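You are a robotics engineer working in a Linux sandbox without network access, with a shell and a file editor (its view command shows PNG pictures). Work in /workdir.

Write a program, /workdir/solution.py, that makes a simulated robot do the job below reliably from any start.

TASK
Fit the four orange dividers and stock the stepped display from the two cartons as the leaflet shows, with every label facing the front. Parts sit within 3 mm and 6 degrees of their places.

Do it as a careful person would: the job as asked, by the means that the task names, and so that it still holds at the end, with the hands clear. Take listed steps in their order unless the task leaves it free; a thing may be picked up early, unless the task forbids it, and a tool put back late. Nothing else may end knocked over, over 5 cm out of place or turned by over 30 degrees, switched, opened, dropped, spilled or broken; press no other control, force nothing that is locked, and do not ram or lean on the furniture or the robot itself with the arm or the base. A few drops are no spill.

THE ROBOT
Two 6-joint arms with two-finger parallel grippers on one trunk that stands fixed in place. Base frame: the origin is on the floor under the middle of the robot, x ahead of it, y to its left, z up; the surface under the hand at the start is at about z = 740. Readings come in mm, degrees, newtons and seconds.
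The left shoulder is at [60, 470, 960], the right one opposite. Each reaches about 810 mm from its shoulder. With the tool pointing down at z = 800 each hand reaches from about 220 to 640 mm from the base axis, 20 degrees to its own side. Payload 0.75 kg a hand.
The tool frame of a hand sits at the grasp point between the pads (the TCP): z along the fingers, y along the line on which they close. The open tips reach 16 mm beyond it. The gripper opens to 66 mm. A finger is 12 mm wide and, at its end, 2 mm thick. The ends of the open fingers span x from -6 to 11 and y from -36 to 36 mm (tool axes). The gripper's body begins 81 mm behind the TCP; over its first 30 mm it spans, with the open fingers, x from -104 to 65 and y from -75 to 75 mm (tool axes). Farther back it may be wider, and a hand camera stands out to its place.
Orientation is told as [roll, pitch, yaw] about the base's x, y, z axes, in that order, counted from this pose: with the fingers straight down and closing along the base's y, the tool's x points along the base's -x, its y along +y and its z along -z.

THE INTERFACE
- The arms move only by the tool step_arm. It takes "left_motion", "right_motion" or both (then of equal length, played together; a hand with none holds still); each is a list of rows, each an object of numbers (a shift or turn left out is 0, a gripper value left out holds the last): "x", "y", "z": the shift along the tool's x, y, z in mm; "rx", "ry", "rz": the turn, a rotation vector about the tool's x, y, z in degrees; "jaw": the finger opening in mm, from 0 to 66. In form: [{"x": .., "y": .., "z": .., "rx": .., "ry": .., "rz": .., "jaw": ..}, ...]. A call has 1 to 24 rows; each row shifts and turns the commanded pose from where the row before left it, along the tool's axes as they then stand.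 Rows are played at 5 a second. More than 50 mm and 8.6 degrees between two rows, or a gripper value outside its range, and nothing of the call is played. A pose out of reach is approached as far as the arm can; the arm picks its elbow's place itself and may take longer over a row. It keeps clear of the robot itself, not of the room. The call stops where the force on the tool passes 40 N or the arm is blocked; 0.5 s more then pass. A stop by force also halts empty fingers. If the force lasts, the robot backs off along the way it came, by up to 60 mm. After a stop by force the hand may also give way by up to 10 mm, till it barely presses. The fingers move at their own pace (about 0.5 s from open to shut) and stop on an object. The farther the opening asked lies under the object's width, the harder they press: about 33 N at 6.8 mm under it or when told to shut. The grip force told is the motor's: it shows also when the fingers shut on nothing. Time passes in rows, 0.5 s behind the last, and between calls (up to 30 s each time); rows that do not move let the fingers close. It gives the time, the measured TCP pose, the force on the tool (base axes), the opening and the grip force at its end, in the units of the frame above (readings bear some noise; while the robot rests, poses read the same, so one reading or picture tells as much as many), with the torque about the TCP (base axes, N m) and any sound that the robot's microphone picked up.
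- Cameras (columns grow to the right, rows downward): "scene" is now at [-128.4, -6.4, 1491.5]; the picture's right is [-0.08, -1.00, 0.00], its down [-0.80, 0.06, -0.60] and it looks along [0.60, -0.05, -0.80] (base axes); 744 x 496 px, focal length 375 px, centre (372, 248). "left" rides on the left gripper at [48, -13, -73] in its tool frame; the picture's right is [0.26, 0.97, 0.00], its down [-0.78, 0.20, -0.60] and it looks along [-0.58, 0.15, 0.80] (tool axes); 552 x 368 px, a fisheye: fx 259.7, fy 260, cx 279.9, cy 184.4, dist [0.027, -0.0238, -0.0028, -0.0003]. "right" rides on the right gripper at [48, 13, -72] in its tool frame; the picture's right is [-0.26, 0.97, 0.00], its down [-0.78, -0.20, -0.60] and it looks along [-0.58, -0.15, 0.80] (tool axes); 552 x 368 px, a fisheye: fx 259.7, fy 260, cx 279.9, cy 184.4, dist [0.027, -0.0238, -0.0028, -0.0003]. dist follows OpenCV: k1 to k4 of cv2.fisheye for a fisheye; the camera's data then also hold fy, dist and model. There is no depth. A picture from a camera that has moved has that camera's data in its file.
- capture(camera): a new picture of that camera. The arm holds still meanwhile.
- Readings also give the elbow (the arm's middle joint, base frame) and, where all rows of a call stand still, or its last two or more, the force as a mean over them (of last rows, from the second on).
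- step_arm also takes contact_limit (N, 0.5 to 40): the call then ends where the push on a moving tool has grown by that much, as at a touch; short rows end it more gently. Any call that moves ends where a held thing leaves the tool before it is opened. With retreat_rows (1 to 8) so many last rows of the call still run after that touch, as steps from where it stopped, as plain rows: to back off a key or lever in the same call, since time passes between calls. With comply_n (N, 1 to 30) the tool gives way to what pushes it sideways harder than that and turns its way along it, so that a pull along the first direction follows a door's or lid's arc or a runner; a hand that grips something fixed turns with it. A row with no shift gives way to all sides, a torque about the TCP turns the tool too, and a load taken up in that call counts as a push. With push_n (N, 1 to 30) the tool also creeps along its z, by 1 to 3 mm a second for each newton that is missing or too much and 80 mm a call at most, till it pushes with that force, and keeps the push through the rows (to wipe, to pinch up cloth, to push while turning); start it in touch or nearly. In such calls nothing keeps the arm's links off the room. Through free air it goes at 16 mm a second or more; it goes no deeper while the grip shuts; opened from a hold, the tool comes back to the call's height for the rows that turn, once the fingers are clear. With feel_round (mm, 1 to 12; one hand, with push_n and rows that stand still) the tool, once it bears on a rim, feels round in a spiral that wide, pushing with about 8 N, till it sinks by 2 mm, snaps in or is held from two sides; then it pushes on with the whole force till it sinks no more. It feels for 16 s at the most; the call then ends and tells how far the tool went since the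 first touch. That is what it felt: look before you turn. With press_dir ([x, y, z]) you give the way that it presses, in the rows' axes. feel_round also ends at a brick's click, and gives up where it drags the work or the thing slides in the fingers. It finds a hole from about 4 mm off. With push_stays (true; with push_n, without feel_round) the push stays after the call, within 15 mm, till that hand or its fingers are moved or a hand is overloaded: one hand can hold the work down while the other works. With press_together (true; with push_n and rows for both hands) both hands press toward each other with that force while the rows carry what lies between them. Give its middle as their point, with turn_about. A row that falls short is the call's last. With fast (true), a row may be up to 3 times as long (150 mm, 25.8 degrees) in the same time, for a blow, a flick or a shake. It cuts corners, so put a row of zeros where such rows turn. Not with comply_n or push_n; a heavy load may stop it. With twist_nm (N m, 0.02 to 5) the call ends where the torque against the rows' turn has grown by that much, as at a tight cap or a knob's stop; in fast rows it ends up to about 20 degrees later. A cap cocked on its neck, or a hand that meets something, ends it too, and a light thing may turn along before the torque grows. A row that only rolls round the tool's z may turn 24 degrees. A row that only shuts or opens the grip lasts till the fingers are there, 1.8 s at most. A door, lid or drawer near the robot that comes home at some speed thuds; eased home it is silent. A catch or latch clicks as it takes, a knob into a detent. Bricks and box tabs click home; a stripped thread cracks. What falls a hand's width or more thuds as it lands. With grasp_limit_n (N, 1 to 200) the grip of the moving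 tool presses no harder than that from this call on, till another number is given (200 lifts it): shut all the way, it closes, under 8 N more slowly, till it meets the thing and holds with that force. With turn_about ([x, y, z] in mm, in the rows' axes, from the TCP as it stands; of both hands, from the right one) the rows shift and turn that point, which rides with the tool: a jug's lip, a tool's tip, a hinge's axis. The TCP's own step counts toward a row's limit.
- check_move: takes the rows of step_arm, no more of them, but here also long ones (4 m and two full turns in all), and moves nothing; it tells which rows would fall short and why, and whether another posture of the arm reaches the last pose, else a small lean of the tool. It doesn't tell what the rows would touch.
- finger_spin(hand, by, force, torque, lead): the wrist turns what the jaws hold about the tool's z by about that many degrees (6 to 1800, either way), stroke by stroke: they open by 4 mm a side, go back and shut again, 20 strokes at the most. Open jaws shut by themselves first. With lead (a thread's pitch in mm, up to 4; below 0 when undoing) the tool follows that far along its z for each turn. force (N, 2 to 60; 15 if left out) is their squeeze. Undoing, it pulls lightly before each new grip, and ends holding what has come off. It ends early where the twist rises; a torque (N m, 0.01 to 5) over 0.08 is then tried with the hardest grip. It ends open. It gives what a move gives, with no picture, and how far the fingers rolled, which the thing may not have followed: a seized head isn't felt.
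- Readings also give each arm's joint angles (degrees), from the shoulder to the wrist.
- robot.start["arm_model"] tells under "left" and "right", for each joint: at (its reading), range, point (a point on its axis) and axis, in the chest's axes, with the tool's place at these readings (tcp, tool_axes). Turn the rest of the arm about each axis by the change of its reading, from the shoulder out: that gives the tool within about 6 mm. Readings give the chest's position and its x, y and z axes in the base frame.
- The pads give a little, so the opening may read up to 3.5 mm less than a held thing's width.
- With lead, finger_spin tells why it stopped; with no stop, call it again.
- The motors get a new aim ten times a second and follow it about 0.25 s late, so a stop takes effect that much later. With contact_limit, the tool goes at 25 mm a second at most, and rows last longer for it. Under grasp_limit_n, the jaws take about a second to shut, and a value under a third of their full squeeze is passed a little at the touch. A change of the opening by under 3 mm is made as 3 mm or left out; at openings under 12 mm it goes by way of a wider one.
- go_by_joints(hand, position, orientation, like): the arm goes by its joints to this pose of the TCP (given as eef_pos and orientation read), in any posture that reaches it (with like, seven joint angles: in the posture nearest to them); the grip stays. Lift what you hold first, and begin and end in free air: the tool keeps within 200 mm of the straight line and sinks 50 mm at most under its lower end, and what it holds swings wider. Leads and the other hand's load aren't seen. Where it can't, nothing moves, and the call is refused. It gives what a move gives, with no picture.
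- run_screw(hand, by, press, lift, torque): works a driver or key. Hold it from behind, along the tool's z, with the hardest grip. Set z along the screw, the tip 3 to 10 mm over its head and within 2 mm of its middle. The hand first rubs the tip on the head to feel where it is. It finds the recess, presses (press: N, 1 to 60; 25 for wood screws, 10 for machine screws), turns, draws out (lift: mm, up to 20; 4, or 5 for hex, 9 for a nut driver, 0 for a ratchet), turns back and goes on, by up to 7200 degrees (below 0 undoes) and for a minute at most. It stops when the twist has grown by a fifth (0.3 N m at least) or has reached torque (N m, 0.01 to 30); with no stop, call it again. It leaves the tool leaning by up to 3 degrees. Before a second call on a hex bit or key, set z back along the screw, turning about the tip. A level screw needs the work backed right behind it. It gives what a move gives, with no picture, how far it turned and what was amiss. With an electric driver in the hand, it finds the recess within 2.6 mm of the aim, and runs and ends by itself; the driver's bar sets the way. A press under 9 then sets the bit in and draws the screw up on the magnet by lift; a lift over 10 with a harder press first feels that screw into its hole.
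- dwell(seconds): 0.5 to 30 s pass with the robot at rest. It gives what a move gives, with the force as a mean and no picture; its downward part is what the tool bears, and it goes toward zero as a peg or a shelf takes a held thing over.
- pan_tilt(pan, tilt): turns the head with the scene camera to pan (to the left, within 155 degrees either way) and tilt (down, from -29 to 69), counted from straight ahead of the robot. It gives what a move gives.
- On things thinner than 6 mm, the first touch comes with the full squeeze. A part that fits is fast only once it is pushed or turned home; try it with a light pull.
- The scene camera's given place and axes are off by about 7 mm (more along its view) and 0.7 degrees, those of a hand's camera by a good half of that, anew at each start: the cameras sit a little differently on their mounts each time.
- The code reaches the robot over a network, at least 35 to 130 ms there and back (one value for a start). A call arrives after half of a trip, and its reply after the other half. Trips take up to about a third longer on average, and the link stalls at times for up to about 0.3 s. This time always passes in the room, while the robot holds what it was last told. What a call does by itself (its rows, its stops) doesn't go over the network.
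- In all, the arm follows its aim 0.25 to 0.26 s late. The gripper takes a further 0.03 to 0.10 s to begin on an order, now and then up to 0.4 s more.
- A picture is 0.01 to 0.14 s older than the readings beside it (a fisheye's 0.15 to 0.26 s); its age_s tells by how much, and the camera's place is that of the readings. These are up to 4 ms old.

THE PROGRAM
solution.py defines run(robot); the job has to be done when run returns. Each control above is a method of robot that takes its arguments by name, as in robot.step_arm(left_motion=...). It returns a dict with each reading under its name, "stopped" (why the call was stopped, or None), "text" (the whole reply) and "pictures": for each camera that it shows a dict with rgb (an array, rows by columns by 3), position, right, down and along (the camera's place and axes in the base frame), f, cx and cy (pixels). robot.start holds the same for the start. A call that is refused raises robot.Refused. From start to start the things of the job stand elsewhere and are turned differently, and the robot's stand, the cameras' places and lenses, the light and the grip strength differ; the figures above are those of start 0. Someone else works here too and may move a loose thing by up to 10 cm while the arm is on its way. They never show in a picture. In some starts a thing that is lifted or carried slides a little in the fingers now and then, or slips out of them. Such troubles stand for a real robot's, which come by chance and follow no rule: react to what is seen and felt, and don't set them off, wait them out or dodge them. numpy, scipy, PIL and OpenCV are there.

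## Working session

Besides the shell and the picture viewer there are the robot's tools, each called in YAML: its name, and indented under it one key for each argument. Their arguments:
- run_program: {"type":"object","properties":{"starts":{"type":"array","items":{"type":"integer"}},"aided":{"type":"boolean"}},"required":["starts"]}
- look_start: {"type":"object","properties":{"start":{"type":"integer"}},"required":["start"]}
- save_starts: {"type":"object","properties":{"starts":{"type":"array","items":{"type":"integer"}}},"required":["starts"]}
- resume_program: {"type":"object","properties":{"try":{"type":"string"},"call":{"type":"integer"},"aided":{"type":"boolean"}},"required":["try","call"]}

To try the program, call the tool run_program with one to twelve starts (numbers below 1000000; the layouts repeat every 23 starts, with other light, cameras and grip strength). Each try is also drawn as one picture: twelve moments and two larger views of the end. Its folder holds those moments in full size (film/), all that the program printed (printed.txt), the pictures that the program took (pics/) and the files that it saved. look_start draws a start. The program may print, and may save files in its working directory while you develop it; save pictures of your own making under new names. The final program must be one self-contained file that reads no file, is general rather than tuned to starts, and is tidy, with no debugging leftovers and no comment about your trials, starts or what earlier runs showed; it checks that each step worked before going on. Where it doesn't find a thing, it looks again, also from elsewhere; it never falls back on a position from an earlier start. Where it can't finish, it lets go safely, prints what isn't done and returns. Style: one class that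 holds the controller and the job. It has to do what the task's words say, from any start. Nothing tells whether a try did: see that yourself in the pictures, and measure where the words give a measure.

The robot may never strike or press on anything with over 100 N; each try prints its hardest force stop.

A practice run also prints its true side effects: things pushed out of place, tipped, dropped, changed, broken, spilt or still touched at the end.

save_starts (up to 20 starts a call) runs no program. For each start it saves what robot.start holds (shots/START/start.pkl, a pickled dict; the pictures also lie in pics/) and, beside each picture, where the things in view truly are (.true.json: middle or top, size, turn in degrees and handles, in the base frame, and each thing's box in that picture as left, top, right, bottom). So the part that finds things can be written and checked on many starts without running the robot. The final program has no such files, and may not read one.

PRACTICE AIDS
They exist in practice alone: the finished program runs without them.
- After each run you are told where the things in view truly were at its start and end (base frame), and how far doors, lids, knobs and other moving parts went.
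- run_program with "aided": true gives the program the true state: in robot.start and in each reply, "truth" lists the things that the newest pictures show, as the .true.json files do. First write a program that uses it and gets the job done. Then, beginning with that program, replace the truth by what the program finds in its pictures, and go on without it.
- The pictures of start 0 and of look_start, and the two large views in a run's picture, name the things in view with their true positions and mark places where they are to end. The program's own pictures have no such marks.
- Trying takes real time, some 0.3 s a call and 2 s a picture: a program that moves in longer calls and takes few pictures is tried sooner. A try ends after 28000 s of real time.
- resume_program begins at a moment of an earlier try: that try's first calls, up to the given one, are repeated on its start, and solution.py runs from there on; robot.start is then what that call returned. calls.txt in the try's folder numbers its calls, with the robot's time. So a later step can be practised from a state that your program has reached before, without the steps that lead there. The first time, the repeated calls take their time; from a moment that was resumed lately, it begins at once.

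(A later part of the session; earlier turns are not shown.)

```bash
cd /workdir; ls -la w | head -100; wc -l w/p*.py
```

```text
total 200448
drwxr-xr-x 4 agent agent     4096 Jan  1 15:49 .
drwxr-xr-x 8 agent agent     4096 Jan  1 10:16 ..
-rw-r--r-- 1 agent agent  1834418 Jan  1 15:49 a.png
-rw-r--r-- 1 agent agent     2458 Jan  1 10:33 armfit.py
-rw-r--r-- 1 agent agent  1658153 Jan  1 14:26 b.png
-rw-r--r-- 1 agent agent 81413238 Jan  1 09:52 ba2.pkl
-rw-r--r-- 1 agent agent    25653 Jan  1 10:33 ba4a.pkl
-rw-r--r-- 1 agent agent    25653 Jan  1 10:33 ba4b.pkl
-rw-r--r-- 1 agent agent    28328 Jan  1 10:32 ba4g1.6.pkl
-rw-r--r-- 1 agent agent    28328 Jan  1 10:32 ba4g2.2.pkl
drwxr-xr-x 2 agent agent     4096 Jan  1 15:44 bak17
-rw-r--r-- 1 agent agent     2506 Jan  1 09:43 base.py
-rw-r--r-- 1 agent agent    55946 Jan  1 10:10 cal.pkl
-rw-r--r-- 1 agent agent   246414 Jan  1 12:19 cala.pkl
-rw-r--r-- 1 agent agent   242236 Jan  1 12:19 calb.pkl
-rw-r--r-- 1 agent agent  1670432 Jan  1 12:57 cls.pkl
-rw-r--r-- 1 agent agent     7595 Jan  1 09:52 dba.py
-rw-r--r-- 1 agent agent      645 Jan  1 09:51 dba2.py
-rw-r--r-- 1 agent agent      946 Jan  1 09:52 dba3.py
-rw-r--r-- 1 agent agent     6341 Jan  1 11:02 dev.py
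-rw-r--r-- 1 agent agent     3404 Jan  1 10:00 disp3.py
-rw-r--r-- 1 agent agent     3847 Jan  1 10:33 disp4.py
-rw-r--r-- 1 agent agent     1520 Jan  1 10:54 dry.py
-rw-r--r-- 1 agent agent      924 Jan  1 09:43 e1.py
-rw-r--r-- 1 agent agent     2272 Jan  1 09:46 e2.py
-rw-r--r-- 1 agent agent     1826 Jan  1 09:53 e3.py
-rw-r--r-- 1 agent agent     2008 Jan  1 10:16 e4.py
-rw-r--r-- 1 agent agent     2547 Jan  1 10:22 e5.py
-rw-r--r-- 1 agent agent     1449 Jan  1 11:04 e6.py
-rw-r--r-- 1 agent agent     1068 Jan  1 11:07 e7.py
-rw-r--r-- 1 agent agent      649 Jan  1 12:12 e8.py
-rw-r--r-- 1 agent agent      215 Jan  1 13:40 e9.py
-rw-r--r-- 1 agent agent    92919 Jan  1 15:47 ev.pkl
-rw-r--r-- 1 agent agent     3510 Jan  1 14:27 ev.py
-rw-r--r-- 1 agent agent      511 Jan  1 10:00 fing.pkl
-rw-r--r-- 1 agent agent     1610 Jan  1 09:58 fing.py
-rw-r--r-- 1 agent agent     3112 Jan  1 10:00 fing2.py
-rw-r--r-- 1 agent agent     2193 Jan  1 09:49 geo.py
-rw-r--r-- 1 agent agent     1605 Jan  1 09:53 kin.py
-rw-r--r-- 1 agent agent     3475 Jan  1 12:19 km.py
-rw-r--r-- 1 agent agent  1794141 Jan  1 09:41 l1.png
-rw-r--r-- 1 agent agent     7574 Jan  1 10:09 lay.pkl
-rw-r--r-- 1 agent agent     1455 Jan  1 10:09 lay.py
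-rw-r--r-- 1 agent agent      278 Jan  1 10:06 leaf.py
-rw-r--r-- 1 agent agent     3534 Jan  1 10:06 leaf2.py
-rw-r--r-- 1 agent agent   684570 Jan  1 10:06 lv096.png
-rw-r--r-- 1 agent agent   685400 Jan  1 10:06 lv101.png
-rw-r--r-- 1 agent agent   709195 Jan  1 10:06 lv105.png
-rw-r--r-- 1 agent agent  2195350 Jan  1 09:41 m0.png
-rw-r--r-- 1 agent agent  1852922 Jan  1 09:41 m12.png
-rw-r--r-- 1 agent agent  2057033 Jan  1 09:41 m16.png
-rw-r--r-- 1 agent agent  2139634 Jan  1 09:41 m4.png
-rw-r--r-- 1 agent agent  1974019 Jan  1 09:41 m8.png
-rw-r--r-- 1 agent agent   203264 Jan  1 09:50 mask_left.npy
-rw-r--r-- 1 agent agent   203264 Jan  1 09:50 mask_right.npy
-rwxr-xr-x 1 agent agent      169 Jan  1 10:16 mk.sh
-rw-r--r-- 1 agent agent      585 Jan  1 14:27 mkset.py
-rw-r--r-- 1 agent agent      733 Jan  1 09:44 mo.py
-rw-r--r-- 1 agent agent      373 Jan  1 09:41 mont.py
-rw-r--r-- 1 agent agent      439 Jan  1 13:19 o.txt
-rw-r--r-- 1 agent agent      581 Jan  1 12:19 o1.txt
-rw-r--r-- 1 agent agent     5536 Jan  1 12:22 old_p2_models.txt
-rw-r--r-- 1 agent agent   177778 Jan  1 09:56 p.png
-rw-r--r-- 1 agent agent     6730 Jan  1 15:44 p1_geom.py
-rw-r--r-- 1 agent agent     5736 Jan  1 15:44 p2_models.py
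-rw-r--r-- 1 agent agent     4451 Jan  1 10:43 p2_sheet.py
-rw-r--r-- 1 agent agent      591 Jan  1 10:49 p2_tail.py
-rw-r--r-- 1 agent agent     8463 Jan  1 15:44 p3_see.py
-rw-r--r-- 1 agent agent    10541 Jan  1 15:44 p4_fit.py
-rw-r--r-- 1 agent agent     8023 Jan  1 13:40 p4_survey.py
-rw-r--r-- 1 agent agent     4960 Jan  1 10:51 p5_arm.py
-rw-r--r-- 1 agent agent     2670 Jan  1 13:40 p6_plan.py
-rw-r--r-- 1 agent agent    16684 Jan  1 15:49 p7_robot.py
-rw-r--r-- 1 agent agent    20775 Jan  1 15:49 p8_job.py
-rw-r--r-- 1 agent agent      929 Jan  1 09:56 plot.py
-rw-r--r-- 1 agent agent     4414 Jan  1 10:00 poses005.pkl
-rw-r--r-- 1 agent agent 51108684 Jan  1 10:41 prod.pkl
-rw-r--r-- 1 agent agent     5821 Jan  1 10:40 prod.py
-rw-r--r-- 1 agent agent     5894 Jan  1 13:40 rec.py
-rw-r--r-- 1 agent agent 51671310 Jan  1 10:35 recal.pkl
-rw-r--r-- 1 agent agent     1301 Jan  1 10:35 recal.py
-rw-r--r-- 1 agent agent      648 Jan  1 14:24 rel.py
-rw-r--r-- 1 agent agent       19 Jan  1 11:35 res.py
-rw-r--r-- 1 agent agent     2008 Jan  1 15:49 resid.py
-rw-r--r-- 1 agent agent     2099 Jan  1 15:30 sagfit.py
-rw-r--r-- 1 agent agent     1468 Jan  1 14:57 see.py
drwxr-xr-x 2 agent agent     4096 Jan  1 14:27 set
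-rw-r--r-- 1 agent agent      712 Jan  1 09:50 sfm.py
-rw-r--r-- 1 agent agent      235 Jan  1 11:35 sub.py
-rw-r--r-- 1 agent agent     1189 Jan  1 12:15 sv.py
-rw-r--r-- 1 agent agent      200 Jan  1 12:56 svd.py
-rw-r--r-- 1 agent agent      891 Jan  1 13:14 svt.py
-rw-r--r-- 1 agent agent    13752 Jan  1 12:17 svtruea.pkl
-rw-r--r-- 1 agent agent    13752 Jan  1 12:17 svtrueb.pkl
-rw-r--r-- 1 agent agent      355 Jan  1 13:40 t.py
-rw-r--r-- 1 agent agent     1039 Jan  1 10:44 t2.py
-rw-r--r-- 1 agent agent     2218 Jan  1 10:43 tex.py
-rw-r--r-- 1 agent agent      831 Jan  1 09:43 tr.py
-rw-r--r-- 1 agent agent      633 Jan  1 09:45 zoom.py
  170 w/p1_geom.py
   95 w/p2_models.py
   38 w/p2_sheet.py
   14 w/p2_tail.py
  156 w/p3_see.py
  195 w/p4_fit.py
  137 w/p4_survey.py
  106 w/p5_arm.py
   47 w/p6_plan.py
  297 w/p7_robot.py
  372 w/p8_job.py
   13 w/plot.py
   82 w/prod.py
 1722 total
```

```bash
cd /workdir/w; cat mk.sh; cat p1_geom.py p2_models.py p2_tail.py; head -c 1500 p2_sheet.py
```

```text
#!/bin/bash
# usage: mk.sh tail.py  -> ../solution.py
cd /workdir/w; cat p[1-8]_*.py "$@" > ../solution.py; python3 -m py_compile ../solution.py && wc -l ../solution.py
import base64

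import cv2
import numpy as np
from scipy.optimize import linear_sum_assignment
from scipy.sparse.csgraph import dijkstra
from scipy.spatial import ConvexHull
from scipy.spatial.transform import Rotation


class Record:
    """A bundle of named values."""

    def __init__(self, **values):
        vars(self).update(values)


# ------------------------------------------------------------------ poses (mm, degrees)

X, Y, Z = np.eye(3)


def pose(place=(0, 0, 0), turn=(0, 0, 0)):
    """4x4 pose from a place and a rotation vector or matrix."""
    turn = np.asarray(turn, float)
    out = np.eye(4)
    out[:3, :3] = turn if turn.ndim == 2 else cv2.Rodrigues(np.radians(turn))[0]
    out[:3, 3] = place
    return out


def inverse(frame):
    return pose(-frame[:3, 3] @ frame[:3, :3], frame[:3, :3].T)


def carry(frame, points):
    return points @ frame[:3, :3].T + frame[:3, 3]


def shifted(frame, shift):
    return pose(frame[:3, 3] + shift, frame[:3, :3])


def nudged(frame, step, pivot=None):
    """The frame shifted by step[:3] and turned by step[3:] about the pivot, in world axes."""
    pivot = frame[:3, 3] if pivot is None else pivot
    return pose(pivot + step[:3], step[3:]) @ shifted(frame, -pivot)


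def difference(start, goal):
    """The step for which nudged(start, step) is the goal."""
    turn = Rotation.from_matrix(goal[:3, :3] @ start[:3, :3].T).as_rotvec(degrees=True)
    return np.concatenate([goal[:3, 3] - start[:3, 3], turn])


def between(start, goal, share):
    return nudged(start, difference(start, goal) * share)


def heading(frame):
    return np.degrees(np.arctan2(frame[1, 0], frame[0, 0]))


def lean(frame):
    return np.degrees(np.arccos(np.clip(frame[2, 2], -1, 1)))


def wrapped(angle, period=360):
    return (angle + period / 2) % period - period / 2


def norm(vectors):
    return np.linalg.norm(vectors, axis=-1)


def unit(vectors):
    return vectors / (norm(vectors)[..., None] + 1e-12)


# ------------------------------------------------------------------ shapes made of convex solids


def block(xs, ys, zs):
    return np.array([(x, y, z) for x in xs for y in ys for z in zs], float)


def ring(angles, deep, wide, squareness=2.0):
    """Points of an oval; angle 0 is its front, on the -x side."""
    c, s = np.cos(np.radians(angles)), np.sin(np.radians(angles))
    radius = (np.abs(c / deep) ** squareness + np.abs(s / wide) ** squareness) ** (-1 / squareness)
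    return np.stack([-c * radius, -s * radius], -1)


def drum(*levels):
    """Corners of a round solid; each level is its height and the arguments of ring."""
    angles = np.arange(5, 360, 10)
    return np.vstack([np.c_[ring(angles, *size), np.full(len(angles), z)] for z, *size in levels])


def shape(parts, spacing=3.0, shaded=False):
    """Face planes and edge samples of convex solids, each given as (corners, colour).

    The outline of a shaded shape may look lighter or darker than what is behind it.
    """
    planes, samples = [], []
    for index, (corners, _) in enumerate(parts):
        hull = ConvexHull(corners)
        faces = hull.equations
        planes.append(faces[np.unique(faces.round(3) + 0.0, axis=0, return_index=True)[1]])
        for face, (triangle, neighbours) in enumerate(zip(hull.simplices, hull.neighbors)):
            for opposite, other in enumerate(neighbours):
                a, b = corners[np.delete(triangle, opposite)]
                count = round(norm(b - a) / spacing + 0.3)
                if other > face and count and faces[face, :3] @ faces[other, :3] < 0.9995:
                    rest = np.r_[(b - a) / count, faces[face, :3], faces[other, :3], index]
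                    points = a + np.outer((np.arange(count) + 0.5) / count, b - a)
                    samples.append(np.c_[points, np.tile(rest, (count, 1))])
    samples = np.vstack(samples)
    corners = np.vstack([part[0] for part in parts])
    low, high = corners.min(0), corners.max(0)
    return Record(parts=parts, planes=np.vstack(planes).astype(np.float32),
                  firsts=np.cumsum([0] + [len(p) for p in planes[:-1]]),
                  colours=np.array([part[1] for part in parts], float),
                  edge=samples[:, :3], along=samples[:, 3:6], sides=samples[:, 6:12].reshape(-1, 2, 3),
                  owner=samples[:, 12].astype(int), corners=corners, low=low, high=high,
                  middle=(low + high) / 2, radius=norm(corners - (low + high) / 2).max(), shaded=shaded, labels=[], trim=0)


def cast(origin, rays, things):
    """For each ray the distance to the first hit, the thing, its solid and its colour."""
    depth = np.full(len(rays), np.inf)
    which, solid = np.full((2, len(rays)), -1)
    colour = np.tile(WALL, (len(rays), 1))
    for index, thing in enumerate(things):
        form = thing.shape
        start, ways = carry(inverse(thing.pose), origin), rays @ thing.pose[:3, :3]
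        ends = (np.array([form.low, form.high])[:, None] - start) / np.where(ways == 0, 1e-9, ways)
        near = np.flatnonzero(np.maximum(ends.min(0).max(1), 0) < ends.max(0).min(1) + 1)
        if not len(near):
            continue
        slope = ways[near].astype(np.float32) @ form.planes[:, :3].T
        slope[slope == 0] = 1e-9
        reach = -(form.planes @ np.r_[start, 1]).astype(np.float32) / slope
        enter = np.maximum.reduceat(np.where(slope < 0, reach, -np.inf), form.firsts, axis=1)
        leave = np.minimum.reduceat(np.where(slope > 0, reach, np.inf), form.firsts, axis=1)
        enter[(enter > leave) | (enter <= 0)] = np.inf
        first, distance = enter.argmin(1), enter.min(1)
        closer = distance < depth[near]
        hit = near[closer]
        depth[hit], which[hit], solid[hit] = distance[closer], index, first[closer]
        colour[hit] = form.colours[first[closer]]
    return depth, which, solid, colour


def gaps(points, things, far=40.0):
    """How far each point is from the nearest of the things, up to far; negative inside."""
    gap = np.full(len(points), far)
    low, high = points.min(0) - far, points.max(0) + far
    for thing in things:
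        form = thing.shape
        middle = carry(thing.pose, form.middle)
        if norm(middle - np.clip(middle, low, high)) > form.radius:
            continue
        local = (points - thing.pose[:3, 3]) @ thing.pose[:3, :3]
        outside = np.maximum(np.maximum(form.low - local, local - form.high), 0)
        near = np.flatnonzero(np.einsum('nk,nk->n', outside, outside) < far ** 2)
        if len(near):
            height = local[near].astype(np.float32) @ form.planes[:, :3].T + form.planes[:, 3]
            gap[near] = np.minimum(gap[near], np.maximum.reduceat(height, form.firsts, axis=1).min(1))
    return gap


# ------------------------------------------------------------------ what the things look like

TABLE = 740.0
LENS_RADIUS, GAMMA = 272, 2.4
WHITE, WALL, WOOD, BLACK = (1, 1, 1), (0.82, 0.82, 0.78), (0.75, 0.62, 0.47), (0.17, 0.17, 0.17)
TEAL, YELLOW, SLATE = (0.22, 0.47, 0.52), (0.98, 0.92, 0.5), (0.42, 0.46, 0.5)
ORANGE, CARD, PALE = (0.85, 0.3, 0.15), (0.62, 0.46, 0.3), (0.93, 0.91, 0.9)
SAGE, BLUE, MINT, PLUM = (0.5, 0.63, 0.38), (0.4, 0.7, 0.95), (0.85, 0.92, 0.6), (0.45, 0.3, 0.48)

# Display frame: the middle of its front bottom edge, x into its depth, y to the left.
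FRONT, BACK = (48.6, 10.9), (136.2, 44.7)
SLOTS, SLOT_DEPTH = (31.7, -126.3), 12.5


def display_shape():
    inner = (-212.8, 212.8)
    parts = [(block(xs, inner, (0, top)), WHITE) for xs, top in (
        ((0, 9.3), 24.4), ((9.3, 87.6), FRONT[1]), ((87.6, 97), 58.2),
        ((97, 175.1), BACK[1]), ((175.1, 184.7), 118.1))]
    for ys in ((212.8, 222.3), (-222.3, -212.8)):
        parts += [(block((0, 87.6), ys, (0, 38.5)), WHITE), (block((87.6, 184.7), ys, (0, 72.5)), WHITE)]
    for x, low, high, inset in ((0, -0.8, 24.4, 2.6), (87.6, 45, 58.2, 0.9), (175.1, 77.6, 118.1, 0)):
        parts.append((block((x - 0.05, x), inner, (low, high)), TEAL))
        for y in (123.4, -46.8, -170.4) if inset else ():
            parts.append((block((x - 0.1, x - 0.05), (y - 19.1, y + 19.1), (low + inset, high - inset)), YELLOW))
    for y in SLOTS:
        for (x, floor), top in ((FRONT, 24), (BACK, 58.1)):
            parts.append((block((x - 38.6, x + 38.6), (y - 6.45, y + 6.45), (floor, top)), SLATE))
            parts.append((block((x - 35.8, x + 35.8), (y - 3.9, y + 3.9), (top, top + 0.03)), BLACK))
    return shape(parts, 4)


def finger_shape(side):
    tip = np.array([(6.1, 0, 17.2), (-3.9, 0, 17.3), (5.6, 2, 18.2), (-6, 2, 17), (13, 7, -35), (16.2, 24.2, -33.6),
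                    (-29.4, 7.1, -54), (-30, 26, -53), (1.6, 7.1, -53.2)])
    root = np.array([(x, y, z) for y in (8.1, 26.3) for x, z in (
        (12, -33), (20.6, -39.5), (24.5, -44.5), (25, -49.8), (16, -60), (12.5, -79.4), (-30, -80), (-33.8, -56.6))])
    return shape([(tip * [1, side, 1], BLACK), (root * [1, side, 1], BLACK)], 2)


def rest_shape():
    return shape([(block((-40, 40), (-95, 95), (0, 4)), CARD)]
                 + [(block((-38, 38), (y - 6, y + 6), (4, 24)), CARD) for y in (-75, -25, 25, 75)], 4)


def carton_shape():
    xs, ys = (-135, 135), (-100, 100)
    return shape([(block(xs, ys, (0, 4)), CARD)]
                 + [(block(wall, ys, (0, 35)), CARD) for wall in ((-135, -131), (131, 135))]
                 + [(block(xs, wall, (0, 35)), CARD) for wall in ((-100, -96), (96, 100))], 5)


DISPLAY, REST, CARTON = display_shape(), rest_shape(), carton_shape()
DIVIDER = shape([(block((-34, 34), (-2, 2), (0, 48)), ORANGE)], 2, True)
COLLAR = shape([(block((-44, 44), (-11, 11), (0, 26)), CARD)], 100)
# The table, the leaflet's shelf, the leaflet, and the shelf's shadow.
FURNITURE = shape([(block((-320, 450), (-690, 690), (-30, 0)), WOOD), (block((245, 420), (-305, 305), (130, 155)), WHITE),
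                   (block((270, 420), (-230, 230), (155, 500)), WHITE), (block((190, 450), (-340, 340), (-1, 0.1)), CARD)], 100)
# The room that the robot keeps for its own base.
BASE = Record(shape=shape([(block((-300, 210), (-700, 700), (700, 828)), BLACK)], 200), pose=pose())
TALC = shape([(drum((3, 20, 34, 3.1), (6, 23.9, 35, 3.1), (125.3, 23.9, 35, 3.1), (140.2, 15.5, 22.9, 2.7)), PALE),
              (drum((140.2, 20, 20), (146.3, 20, 20)), SAGE), (drum((146.3, 22.1, 22.1), (166.6, 22.1, 22.1)), SAGE)], 2.5, True)
CAN = shape([(drum((2, 24.4, 24.4), (127.7, 24.4, 24.4)), BLACK)], 2.5, True)
GEL = shape([(drum((3, 25.9, 25.9), (91.9, 25.9, 25.9), (115.5, 12.7, 12.7)), BLUE),
             (drum((115.5, 12, 12), (119.3, 12, 12)), PALE), (drum((119.3, 14.9, 14.9), (136.1, 14.9, 14.9)), PALE)], 2.5, True)
TUB = shape([(drum((3, 25.6, 25.6), (6, 27.7, 27.7), (54.5, 27.7, 27.7), (68.2, 22.1, 22.1)), PALE),
             (drum((68.2, 23, 23), (73.9, 23, 23)), PALE), (drum((73.9, 25.5, 25.5), (85.5, 25.5, 25.5)), PALE)], 2.5, True)
GLUE = shape([(drum((2.2, 15, 19.2), (5, 16.2, 21.6), (64, 16.2, 21.6), (75.2, 8.9, 8.9)), PALE),
              (drum((75.2, 9.7, 9.7), (91.1, 9.7, 9.7)), PALE),
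              (drum((91.1, 7.9, 7.9), (96.5, 6.5, 6.5), (108.9, 2.3, 2.3)), PALE)], 2.5, True)
BOX = shape([(block(xs, (-72.8, 72.8), zs), colour) for xs, zs, colour in (
    ((-19.9, 19.9), (0, 4.3), PLUM), ((-19.9, 19.9), (4.3, 34), MINT), ((-19.9, -15.4), (34, 34.03), PLUM))], 2.5, True)
FINGERS = {side: finger_shape(side) for side in (1, -1)}
MOUNTS = {'left': pose((48, -13, -71.7), (-31.2, -24.02, 72.44)),
          'right': pose((48, 13, -71.7), (-25.76, -33.46, 100.77))}


def wrapper(size, angles, heights):
    """The points of a label that is wrapped round an oval, about one to the millimetre."""
    count = round(np.radians(angles[1] - angles[0]) * (size[0] + size[1]) / 2)
    line = ring(np.linspace(*angles, count), *size)
    return np.array([np.c_[line, np.full(count, z)] for z in range(heights[1], heights[0], -1)])


def panel(corner, down, rows):
    """The points of a flat label as wide as the toothpaste box."""
    return corner - Y * np.arange(142)[:, None] + down * np.arange(rows)[:, None, None]


LABEL_POINTS = ((TALC, wrapper((23.9, 35, 3.1), (-58, 58), (6, 120))), (CAN, wrapper((24.4, 24.4), (-75, 55), (7, 83))),
                (GEL, wrapper((25.9, 25.9), (-95, 95), (6, 76))), (TUB, wrapper((27.7, 27.7), (-85, 150), (8, 56))),
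                (GLUE, wrapper((16.2, 21.6), (-80, 80), (6, 52))),
                (BOX, panel((18.5, 70.5, 34), -X, 38)), (BOX, panel((-19.9, 70.5, 32.5), -Z, 30)))


def attach_labels():
    sheet = cv2.imdecode(np.frombuffer(base64.b64decode(LABEL_SHEET), np.uint8), cv2.IMREAD_GRAYSCALE)
    for form, points in LABEL_POINTS:
        rows, columns = points.shape[:2]
        normals = unit(np.cross(np.gradient(points, axis=0), np.gradient(points, axis=1)))
        form.labels.append(Record(points=points, normals=normals, ink=sheet[:rows, :columns] / 255))
        if form is CAN:
            form.labels.append(Record(points=points * [-1, -1, 1], normals=normals * [-1, -1, 1], ink=form.labels[0].ink))
        sheet = sheet[rows:]


attach_labels()
# The labels one below the other, a pixel to each of their points, as a WebP picture.
LABEL_SHEET = """
UklGRpYMAABXRUJQVlA4IIoMAAAwVgCdASqQAKYBPsFYpkynpSQiqhQLSPAYCWludGBoeRom2aSErujj6V0TnesA409rkNmqjfUQi3G4j5o5XlBUpwPQZE/+
djLTTp91i38w8yYPDFOnH9TqgIWk//tUAiOrPlcnxk5gIWgkkC3GbGGopBxnvBJeVShk+4sfDFSJ39prBbcFIoI6uC/TmFFq8UGg0r0W6AdHdE2ftT/74opO
IYFO9WPx2Fq5U1OvbvOntyGa7qjfoT2580QtC2wywDxDdJpUkFhRGOdxAbxyQc64FW5RJINtxRFmkyWrKFhS2U5GCRcxmaAc0Re5ZLsowr7Im5DxKAuhQYzy
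1EODC3cxrEkRrVmmA05Aj8ekQqelepMZaqRHLnZCYtnub991FH6TekhqSn6XYguof3ZjGR2YJ1r3zgu6ms9q5EC1feuw5fVY9+VhKGct7DpG+IOiXMknjRfp
TERFrtmdDdLnDQI75OTOb+tpNEu5cEsDQHUBUe+5c28wpyIO+9Ten3XZOnjdCknH46tQ7yFPufxT5jqhhdrCv1FIt9QAuS16fOj0Zon58860bQ8mhopsid3z
+kt2Yc2HV8mE2Tin6Eh45mhJavMtWtc/bOSdtr/aVdgX2SDEXfADkguvk3xvyG0PMR7UTv7Xv7p7lItKiQLi3cHl+bYFRgbElgZeN8kZ7I9qjLnMajHsEi1J
mxJGeJ7RwTUZx+5N6LavOSAbAzHbXXhhnihkdM59d3XRL7ZkS3FZVNgM4xh04PcMjajLHN73nJSLq9DS2+WmZukMEViJ1IJOMtmSOX9VwuzBhh4id2Z8qT7W
7F3OI31Pl1TRabXTprZ8R6Yz5Rch978XDsm/X/1ZmZGgknej3PO4V62NTd+qcXuQAsPxEDom8/CzvzVye3VBSshAfPTrs5beEF1QPLoT2gy3M/cfvuVcwADz
AdaZJsZdsKbli2eQZDHod1kHgv5EvEv7X6LfKOc7XimhhygcAQCSrRirrdjvDFeh4evHlYYvndewtFC+hMq/70Tl31W6CUSTArxbIE5Kav12DzJGt/Gr++k2
CbSPJKQ7C774OphOevdrMm4a7A/E9wvIoqguVOTvWQTbFrbEs2YlurdYC7Jg636y1Ng47+ZQfdrM+QS9LE6rMRYMisHBNOlBv/rzF1cGsI8Un2DXJ0K07kCq
ujAHZ2U666OfmrH5ctTEPy6ZI6sHrxuB+GYDfXIfFZcZ6eW8QtAqcJeyOVfF3vup8k/shybgX6TafTNhZA8SM+E7rJV/q5YfYHXQ6Hjr1tJYwvhHkt8pv13+
Mvu+dJZzniRyL1R1kluXf/RADcRhRPBj/55GhV1nvxU1yzjKlR1APNFGcN38ggebW
```

```bash
cd /workdir/w; cat p3_see.py p4_fit.py
```

```text
# ------------------------------------------------------------------ pictures


def make_view(picture, frame=None):
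    """A picture with its lens and the pose of its camera."""
    if frame is None:
        axes = np.array([picture['right'], picture['down'], picture['along']]).T
        frame = pose(picture['position'], Rotation.from_matrix(axes).as_matrix())
    image = np.asarray(picture['rgb'], np.float32)
    view = Record(image=image, light=(image / 255) ** GAMMA, pose=frame, guess=frame, dist=picture.get('dist'), blockers=[],
                  focal=np.array([picture['f'], picture.get('fy', picture['f'])]),
                  centre=np.array([picture['cx'], picture['cy']]), free=np.zeros(image.shape[:2], np.uint8))
    view.free[3:-3, 3:-3] = 1
    view.grey = np.log(cv2.GaussianBlur(image.mean(2), (0, 0), 0.6) + 15)
    if view.dist is not None:
        rows, columns = np.indices(view.free.shape)
        view.free[np.hypot(columns - view.centre[0], rows - view.centre[1]) > LENS_RADIUS] = 0
    return view


def bend(view, angle):
    return 1 + sum(k * angle ** (2 * n + 2) for n, k in enumerate(view.dist))


def project(view, points):
    local = (points - view.pose[:3, 3]) @ view.pose[:3, :3]
    if view.dist is None:
        return local[..., :2] / np.maximum(local[..., 2:], 1) * view.focal + view.centre
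    off = norm(local[..., :2]) + 1e-9
    angle = np.minimum(np.arctan2(off, local[..., 2]), 1.45)
    return local[..., :2] * (angle * bend(view, angle) / off)[..., None] * view.focal + view.centre


def rays_of(view, pixels):
    flat = (pixels - view.centre) / view.focal
    if view.dist is not None:
        angle = off = norm(flat) + 1e-9
        for _ in range(5):
            angle = np.minimum(off / bend(view, angle), 1.45)
        flat = flat * (np.tan(angle) / off)[..., None]
    return unit(np.concatenate([flat, np.ones_like(flat[..., :1])], -1)) @ view.pose[:3, :3].T


def lookup(image, pixels, method=cv2.INTER_LINEAR):
    """The image's values at any array of pixels; zero outside of it."""
    flat = np.asarray(pixels, np.float32).reshape(-1, 2)
    padded = np.resize(flat, (len(flat) // 1024 + 1, 1024, 2))
    values = cv2.remap(image, padded, None, method).reshape(-1, *image.shape[2:])
    return values[:len(flat)].reshape(*pixels.shape[:-1], *image.shape[2:])


def is_free(view, pixels):
    return lookup(view.free, pixels, cv2.INTER_NEAREST) > 0


def pixel_rates(view, points, pivot):
    """How the points' pixels move with each of the six numbers of a nudge: (points, 2, 6)."""
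    base = project(view, points)
    shift = np.stack([project(view, points + 0.05 * axis) - base for axis in (X, Y, Z)], -1) / 0.05
    return np.concatenate([shift, np.radians(np.cross((points - pivot)[:, None], shift))], -1)


def outline(view, thing, others):
    """The samples of the thing's edges that should show as a change of colour or, at a crease, of shade."""
    form, eye = thing.shape, view.pose[:3, 3]
    facing = np.einsum('nsk,nk->ns', form.sides, carry(inverse(thing.pose), eye) - form.edge) > 0
    crease = facing.all(1) & (form.sides.prod(1).sum(1) < 0.3) & form.shaded
    index = np.flatnonzero((facing[:, 0] != facing[:, 1]) | crease)
    index = index[is_free(view, project(view, carry(thing.pose, form.edge[index])))]
    if not len(index):
        return Record(index=index)

    def moved(by):
        return project(view, carry(thing.pose, form.edge[index] + by))

    pixels = moved(0)
    along = (moved(0.1 * form.along[index]) - pixels) * 10
    normals = unit(along[:, ::-1] * [-1, 1])
    normals *= np.sign(((moved(0.1 * form.sides[index].sum(1)) - pixels) * normals).sum(1))[:, None]
    probes = pixels + np.array([-2, -0.3, 0.3, 2])[:, None, None] * normals
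    _, which, solid, colour = cast(eye, rays_of(view, probes.reshape(-1, 2)), [thing] + others)
    which, solid, colour = which.reshape(4, -1), solid.reshape(4, -1), colour.reshape(4, -1, 3)
    distinct = (norm(colour[2] - colour[1]) > 0.15) | (form.shaded & (which[2] != 0)) | (crease[index] & (solid[2] == solid[1]))
    keep = ((which[1] == 0) & (solid[1] == form.owner[index]) & distinct
            & (norm(colour[0] - colour[1]) < 0.15) & (norm(colour[3] - colour[2]) < 0.15))
    return Record(index=index[keep], normals=normals[keep], inside=colour[1, keep], outside=colour[2, keep],
                  length=np.minimum(norm(along[keep]), 6), shaded=form.shaded)


def find_edges(view, pixels, marks, reach):
    """Looks along the marks' normals for their change of colour: offsets in pixels, and which were found."""
    steps = np.arange(-reach - 1.5, reach + 1.6, 0.5)
    sideways = np.array([-1.2, 0, 1.2])[:, None, None, None] * (marks.normals[:, ::-1] * [-1, 1])[:, None]
    probes = pixels[:, None] + steps[:, None] * marks.normals[:, None] + sideways
    profile = lookup(view.light, probes, cv2.INTER_CUBIC).mean(0)
    rise = (profile[:, 4:] + 2 * profile[:, 3:-1] - 2 * profile[:, 1:-3] - profile[:, :-4]) / 4
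    change = marks.outside ** GAMMA - marks.inside ** GAMMA
    expected = norm(change) / norm(marks.outside ** GAMMA + marks.inside ** GAMMA)
    slope = np.einsum('nsc,nc->ns', rise, unit(change))
    if marks.shaded:
        trust = np.minimum(expected, 0.6)[:, None]
        slope, expected = trust * slope + (1 - trust) * norm(rise), expected / 2
    steps, light = steps[3:-3], norm(profile[:, 3:-3]) + 0.01
    peaks = (slope[:, 1:-1] >= slope[:, :-2]) & (slope[:, 1:-1] >= slope[:, 2:])
    best = (peaks * slope[:, 1:-1] / light ** 0.6 * np.exp(-0.5 * (steps / reach) ** 2)).argmax(1)
    rows = np.arange(len(best))
    before, peak, after = (slope[rows, best + k] for k in range(3))
    offsets = steps[best] + np.clip(0.25 * (before - after) / (before - 2 * peak + after - 1e-12), -0.5, 0.5)
    return offsets, peaks[rows, best] & (peak / light[rows, best] > np.maximum(0.045, 0.13 * expected))


def spread(*spans):
    """Every combination of the given values, one in each row."""
    return np.stack(np.meshgrid(*spans, indexing='ij'), -1).reshape(-1, len(spans))


def edge_scores(view, thing, others, options, blur):
    """How well the thing's outline meets the picture's edges at each of many poses near its own."""
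    marks = outline(view, thing, others)
    if not len(marks.index):
        return np.zeros(len(options))
    few = slice(None, None, len(marks.index) // 250 + 1)
    pixels = project(view, thing.shape.edge[marks.index[few]] @ options[:, :3, :3].transpose(0, 2, 1) + options[:, None, :3, 3])
    image = np.log(cv2.GaussianBlur(view.image, (0, 0), blur) + 12)
    step, other = (lookup(image, pixels + blur * way) - lookup(image, pixels - blur * way)
                   for way in (marks.normals[few], marks.normals[few, ::-1] * [-1, 1]))
    change = np.log((marks.outside + 0.06) / (marks.inside + 0.06))[few]
    agreement = np.tanh(4 * np.einsum('mnc,nc->mn', step, change) / (norm(change) ** 2 + 0.3))
    if marks.shaded:
        trust = np.minimum(norm(change) / 2, 0.6)
        agreement = trust * agreement + (1 - trust) * (np.tanh(4 * norm(step)) - np.tanh(4 * norm(other)))
    return agreement * is_free(view, pixels) @ marks.length[few] / marks.length[few].sum()


def depth_map(view, things):
    """The distance to the nearest of the things at or beside every fourth pixel."""
    height, width = view.free.shape
    pixels = spread(np.arange(0, height + 3, 4), np.arange(0, width + 3, 4))[:, ::-1]
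    depth = cast(view.pose[:3, 3], rays_of(view, pixels), things)[0].reshape((height + 6) // 4, -1)
    return cv2.erode(np.minimum(depth, 1e4).astype(np.float32), np.ones((3, 3)))


def label_in_view(view, frame, label, depth):
    """The label's points, their pixels and how well each is seen."""
    points = carry(frame, label.points)
    pixels, sight = project(view, points), view.pose[:3, 3] - points
    facing = (label.normals @ frame[:3, :3].T * unit(sight)).sum(-1)
    clear = is_free(view, pixels) & (lookup(depth, pixels / 4, cv2.INTER_NEAREST) > norm(sight) - 3)
    return points, pixels, (np.clip((facing - 0.2) / 0.25, 0, 1) * clear).astype(np.float32)


def band(layers, weight, blur):
    """The layers without their grain and without their shading."""
    stack = np.dstack([layers * weight[..., None], weight + 1e-4]).astype(np.float32)
    fine, broad = (cv2.GaussianBlur(stack, (0, 0), sigma) for sigma in (blur, 3.5 + blur))
    return fine[..., :-1] / fine[..., -1:] - broad[..., :-1] / broad[..., -1:]


# ------------------------------------------------------------------ fitting poses to pictures


def firmness(*spreads):
    """The information matrix of a nudge whose six numbers have these standard deviations."""
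    return np.diag(1 / np.square(spreads))


def edge_evidence(view, thing, marks, reach):
    """Normal equations for a nudge of the thing that brings its edges onto those in the picture."""
    points = carry(thing.pose, (thing.shape.edge + thing.shape.trim)[marks.index])
    offsets, found = find_edges(view, project(view, points), marks, reach)
    rates = np.einsum('nk,nkj->nj', marks.normals, pixel_rates(view, points, thing.pose[:3, 3]))
    scale = max(0.45, reach / 4)
    weights = found / (1 + (offsets / scale) ** 2) ** 2 * marks.length / 25 / scale ** 2
    agreement = found / (1 + (offsets / max(scale, marks.shaded)) ** 2) ** 2
    return rates.T @ (rates * weights[:, None]), rates.T @ (weights * offsets), agreement @ marks.length, marks.length.sum()


def likeness(ink, seen, weight):
    """The correlation of a label with what is seen of it, and the ratio of their strengths."""
    ink_power, seen_power = (weight * ink ** 2).sum() + 1e-6, (weight * seen ** 2).sum() + 1e-6
    return (weight * ink * seen).sum() / np.sqrt(ink_power * seen_power), np.sqrt(seen_power / ink_power), ink_power


def label_score(view, frame, form, depth, blur=1.3):
    """How surely the labels show at this pose: correlation, less for a scrap of a label."""
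    best = 0
    for label in form.labels:
        _, pixels, weight = label_in_view(view, frame, label, depth)
        if weight.sum() > 150:
            ink, seen = np.moveaxis(band(np.dstack([label.ink, lookup(view.grey, pixels)]), weight, blur), -1, 0)
            correlation, _, power = likeness(ink, seen, weight)
            best = max(best, correlation * power / (power + 1))
    return best


def label_evidence(view, thing, depth, reach):
    """Normal equations for a nudge of the thing that brings its labels onto those in the picture."""
    matrix, vector, blur = np.zeros((6, 6)), np.zeros(6), max(0.8, reach / 4)
    for label in thing.shape.labels:
        points, pixels, weight = label_in_view(view, thing.pose, label, depth)
        if weight.sum() < 150:
            continue
        slope = np.dstack([lookup(view.grey, pixels + step) - lookup(view.grey, pixels - step) for step in np.eye(2) / 2])
        rates = pixel_rates(view, points.reshape(-1, 3), thing.pose[:3, 3]).reshape(*slope.shape, 6)
        layers = np.dstack([label.ink, lookup(view.grey, pixels), np.einsum('hwk,hwkj->hwj', slope, rates)])
        layers, weight = band(layers, weight, blur).reshape(-1, 8), weight.ravel()
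        correlation, gain, _ = likeness(layers[:, 0], layers[:, 1], weight)
        if correlation > 0.35:
            misses, rates = gain * layers[:, 0] - layers[:, 1], layers[:, 2:]
            noise = np.average(misses ** 2, weights=weight)
            weight = weight / (1 + misses ** 2 / (9 * noise)) / (noise * 250 * blur ** 2)
            matrix += rates.T @ (rates * weight[:, None])
            vector += rates.T @ (weight * misses)
    return matrix, vector


def as_camera_nudge(view, thing):
    """The nudge of the thing that looks the same as a nudge of the camera: 6x6."""
    out = -np.eye(6)
    out[:3, 3:] = np.radians(np.cross(np.eye(3), view.pose[:3, 3] - thing.pose[:3, 3])).T
    return out


def around(thing, view, scenery):
    return [other for other in scenery + view.blockers if other is not thing]


def fit(views, shown, loose, scenery, reaches, labels=True):
    """Moves the cameras and the loose things until the shown things match the pictures.

    Each of them is tied to its .guess by its .firm. The shown things get a .match from 0 to 1.
    """
    movers = views + loose
    pairs = [Record(view=view, thing=thing) for thing in shown for view in views]
    for pair in pairs:
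        pair.others = around(pair.thing, pair.view, scenery)
        pair.depth = depth_map(pair.view, pair.others) if labels and pair.thing.shape.labels else None
    for turn, reach in enumerate(reaches):
        matrix, vector = np.zeros((6 * len(movers),) * 2), np.zeros(6 * len(movers))
        for thing in shown:
            thing.agreed = thing.seen = 0
        for pair in pairs:
            view, thing = pair.view, pair.thing
            if turn == 0 or reach != reaches[turn - 1] or thing.shape.shaded:
                pair.marks = outline(view, thing, pair.others)
            if not len(pair.marks.index):
                continue
            normal, right, agreed, seen = edge_evidence(view, thing, pair.marks, reach)
            thing.agreed, thing.seen = thing.agreed + agreed, thing.seen + seen
            if pair.depth is not None:
                more = label_evidence(view, thing, pair.depth, reach)
                normal, right = normal + more[0], right + more[1]
            link = np.hstack([as_camera_nudge(view, thing) * (mover is view) + np.eye(6) * (mover is thing)
                              for mover in movers])
            matrix += link.T @ normal @ link
            vector += link.T @ right
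        spans = [slice(6 * place, 6 * place + 6) for place in range(len(movers))]
        for mover, span in zip(movers, spans):
            mover.evidence = matrix[span, span].copy()
            matrix[span, span] += mover.firm
            vector[span] += mover.firm @ difference(mover.pose, mover.guess)
        doubt = np.linalg.inv(matrix)
        for mover, span in zip(movers, spans):
            mover.pose, mover.doubt = nudged(mover.pose, doubt[span] @ vector), doubt[span, span]
    for thing in shown:
        thing.match = thing.agreed / (thing.seen + 20)


def steady(view):
    """A copy of the view whose camera a fit leaves where it is."""
    return Record(**{**vars(view), 'guess': view.pose, 'firm': 1e6 * np.eye(6)})


def turned(frame, angle):
    return frame @ pose(turn=Z * angle)


def peaks(scores, places, apart, count):
    """The indices of the best scores whose places lie apart."""
    scores, chosen = scores.copy(), []
    while len(chosen) < count and np.isfinite(scores.max()):
        chosen.append(scores.argmax())
        scores[norm(places - places[chosen[-1]]) < apart] = -np.inf
    return chosen


def locate(view, thing, scenery, span, rise, any_heading):
    """The best fit of a standing thing within span of its place and about rise of its height, as a new record."""
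    form, others = thing.shape, around(thing, view, scenery)
    depth, camera = depth_map(view, others) if form.labels else None, steady(view)
    scenery = [other for other in scenery if other is not thing]
    shifts = spread(*[np.linspace(-span, span, 2 * round(span / 1.8) + 1)] * 2, (-rise, 0, rise))
    oval = form in (TALC, GLUE)
    options, scores = [], []
    for turn in (0,) if not any_heading else (0, 180) if form is BOX else range(0, 180, 20) if oval else (0,):
        trial = Record(shape=form, pose=turned(thing.pose, turn))
        options += [shifted(trial.pose, shift) for shift in shifts]
        scores += list(edge_scores(view, trial, others, np.array(options[-len(shifts):]), 2.5))
    places = np.c_[np.array(options)[:, :2, 3], 6 * np.array(options)[:, :2, 0]]
    starts = [options[index] for index in peaks(np.array(scores), places, 4, 5)]
    trials = []
    for start in starts[:1] + [thing.pose] + starts[1:]:
        trial = Record(shape=form, pose=start, guess=pose(thing.pose[:3, 3], start[:3, :3]),
                       firm=firmness(span / 3, span / 3, rise, 3 if form is DIVIDER else 0.2, 0.2, 8))
        fit([camera], [trial], [trial], scenery, (5, 4, 3, 3), labels=False)
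        if form.labels and form is not BOX:
            turns = np.arange(-12, 13, 3)
            turns = turns if not any_heading else np.r_[turns, turns + 180] if oval else range(0, 360, 4)
            score, turn = max((label_score(view, turned(trial.pose, turn), form, depth, 1.8), turn) for turn in turns)
            if score > 0.3:
                trial.pose, trial.guess = turned(trial.pose, turn), turned(trial.guess, turn)
        fit([camera], [trial], [trial], scenery, (4, 3, 3, 2, 2))
        trial.label = label_score(view, trial.pose, form, depth)
        trials.append(trial)
        if trial.match > 0.65 and trial.label > 0.7:
            break
    return max(trials, key=lambda trial: trial.match + trial.label)


def locate_held(view, thing, scenery, expected=0.0):
    """The best fit of a thing between the fingers, as a new record; sought widely if it matches less than expected."""
    axes, grip = view.tool[:3, :3], carry(thing.pose, thing.grasp.spot)
    scenery = [other for other in scenery if other is not thing]

    def settled(start, reaches):
        about_grip = np.eye(6)
        about_grip[:3, 3:] = np.radians(np.cross(np.eye(3), grip - start[:3, 3])).T
        link = np.kron(np.eye(2), axes.T) @ about_grip
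        trial = Record(shape=thing.shape, pose=start, guess=start, firm=link.T @ firmness(2, 0.7, 2, 2, 2, 1.5) @ link)
        fit([steady(view)], [trial], [trial], scenery, reaches)
        return trial

    trials = [settled(thing.pose, (9, 9, 6, 6, 4, 3, 3, 2, 2))]
    if trials[0].match < 0.75 * expected:
        slides = spread(range(-18, 19, 3), [0], range(-18, 19, 3), [0], range(-24, 25, 4), [0])
        options = np.array([nudged(thing.pose, (slide.reshape(2, 3) @ axes.T).ravel(), grip) for slide in slides])
        for index in peaks(edge_scores(view, thing, scenery + view.blockers, options, 4), slides, 7, 4):
            trials.append(settled(options[index], (9, 9, 6, 6, 4, 3, 3, 2, 2)))
    return max(trials, key=lambda trial: trial.match)


def likely_displays(view, options):
    """Of many poses of the display, three apart whose teal strips lie best on teal in the picture."""
    red, green, blue = np.moveaxis(cv2.GaussianBlur(view.image, (0, 0), 0.7) + 6, -1, 0)
    teal = np.clip((np.log(np.minimum(green, 1.1 * blue) / red) - 0.1) / 0.3, 0, 1) * view.free
    teal = cv2.GaussianBlur(teal, (0, 0), 1 if view.dist is None else 3)
    ys = np.r_[np.linspace(-205, 205, 24), -235, -222, 222, 235]
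    points = np.array([(x, y, z) for x, z in ((0, 6), (0, 18), (88.6, 52), (176.9, 84), (176.9, 112)) for y in ys])
    pixels = project(view, points @ options[:, :3, :3].transpose(0, 2, 1) + options[:, None, :3, 3])
    scores = lookup(teal, pixels) @ np.where(np.abs(points[:, 1]) < 214, 1, -1)
    return options[peaks(scores, pixels.reshape(len(options), -1) / np.sqrt(len(points)), 8, 3)]
```

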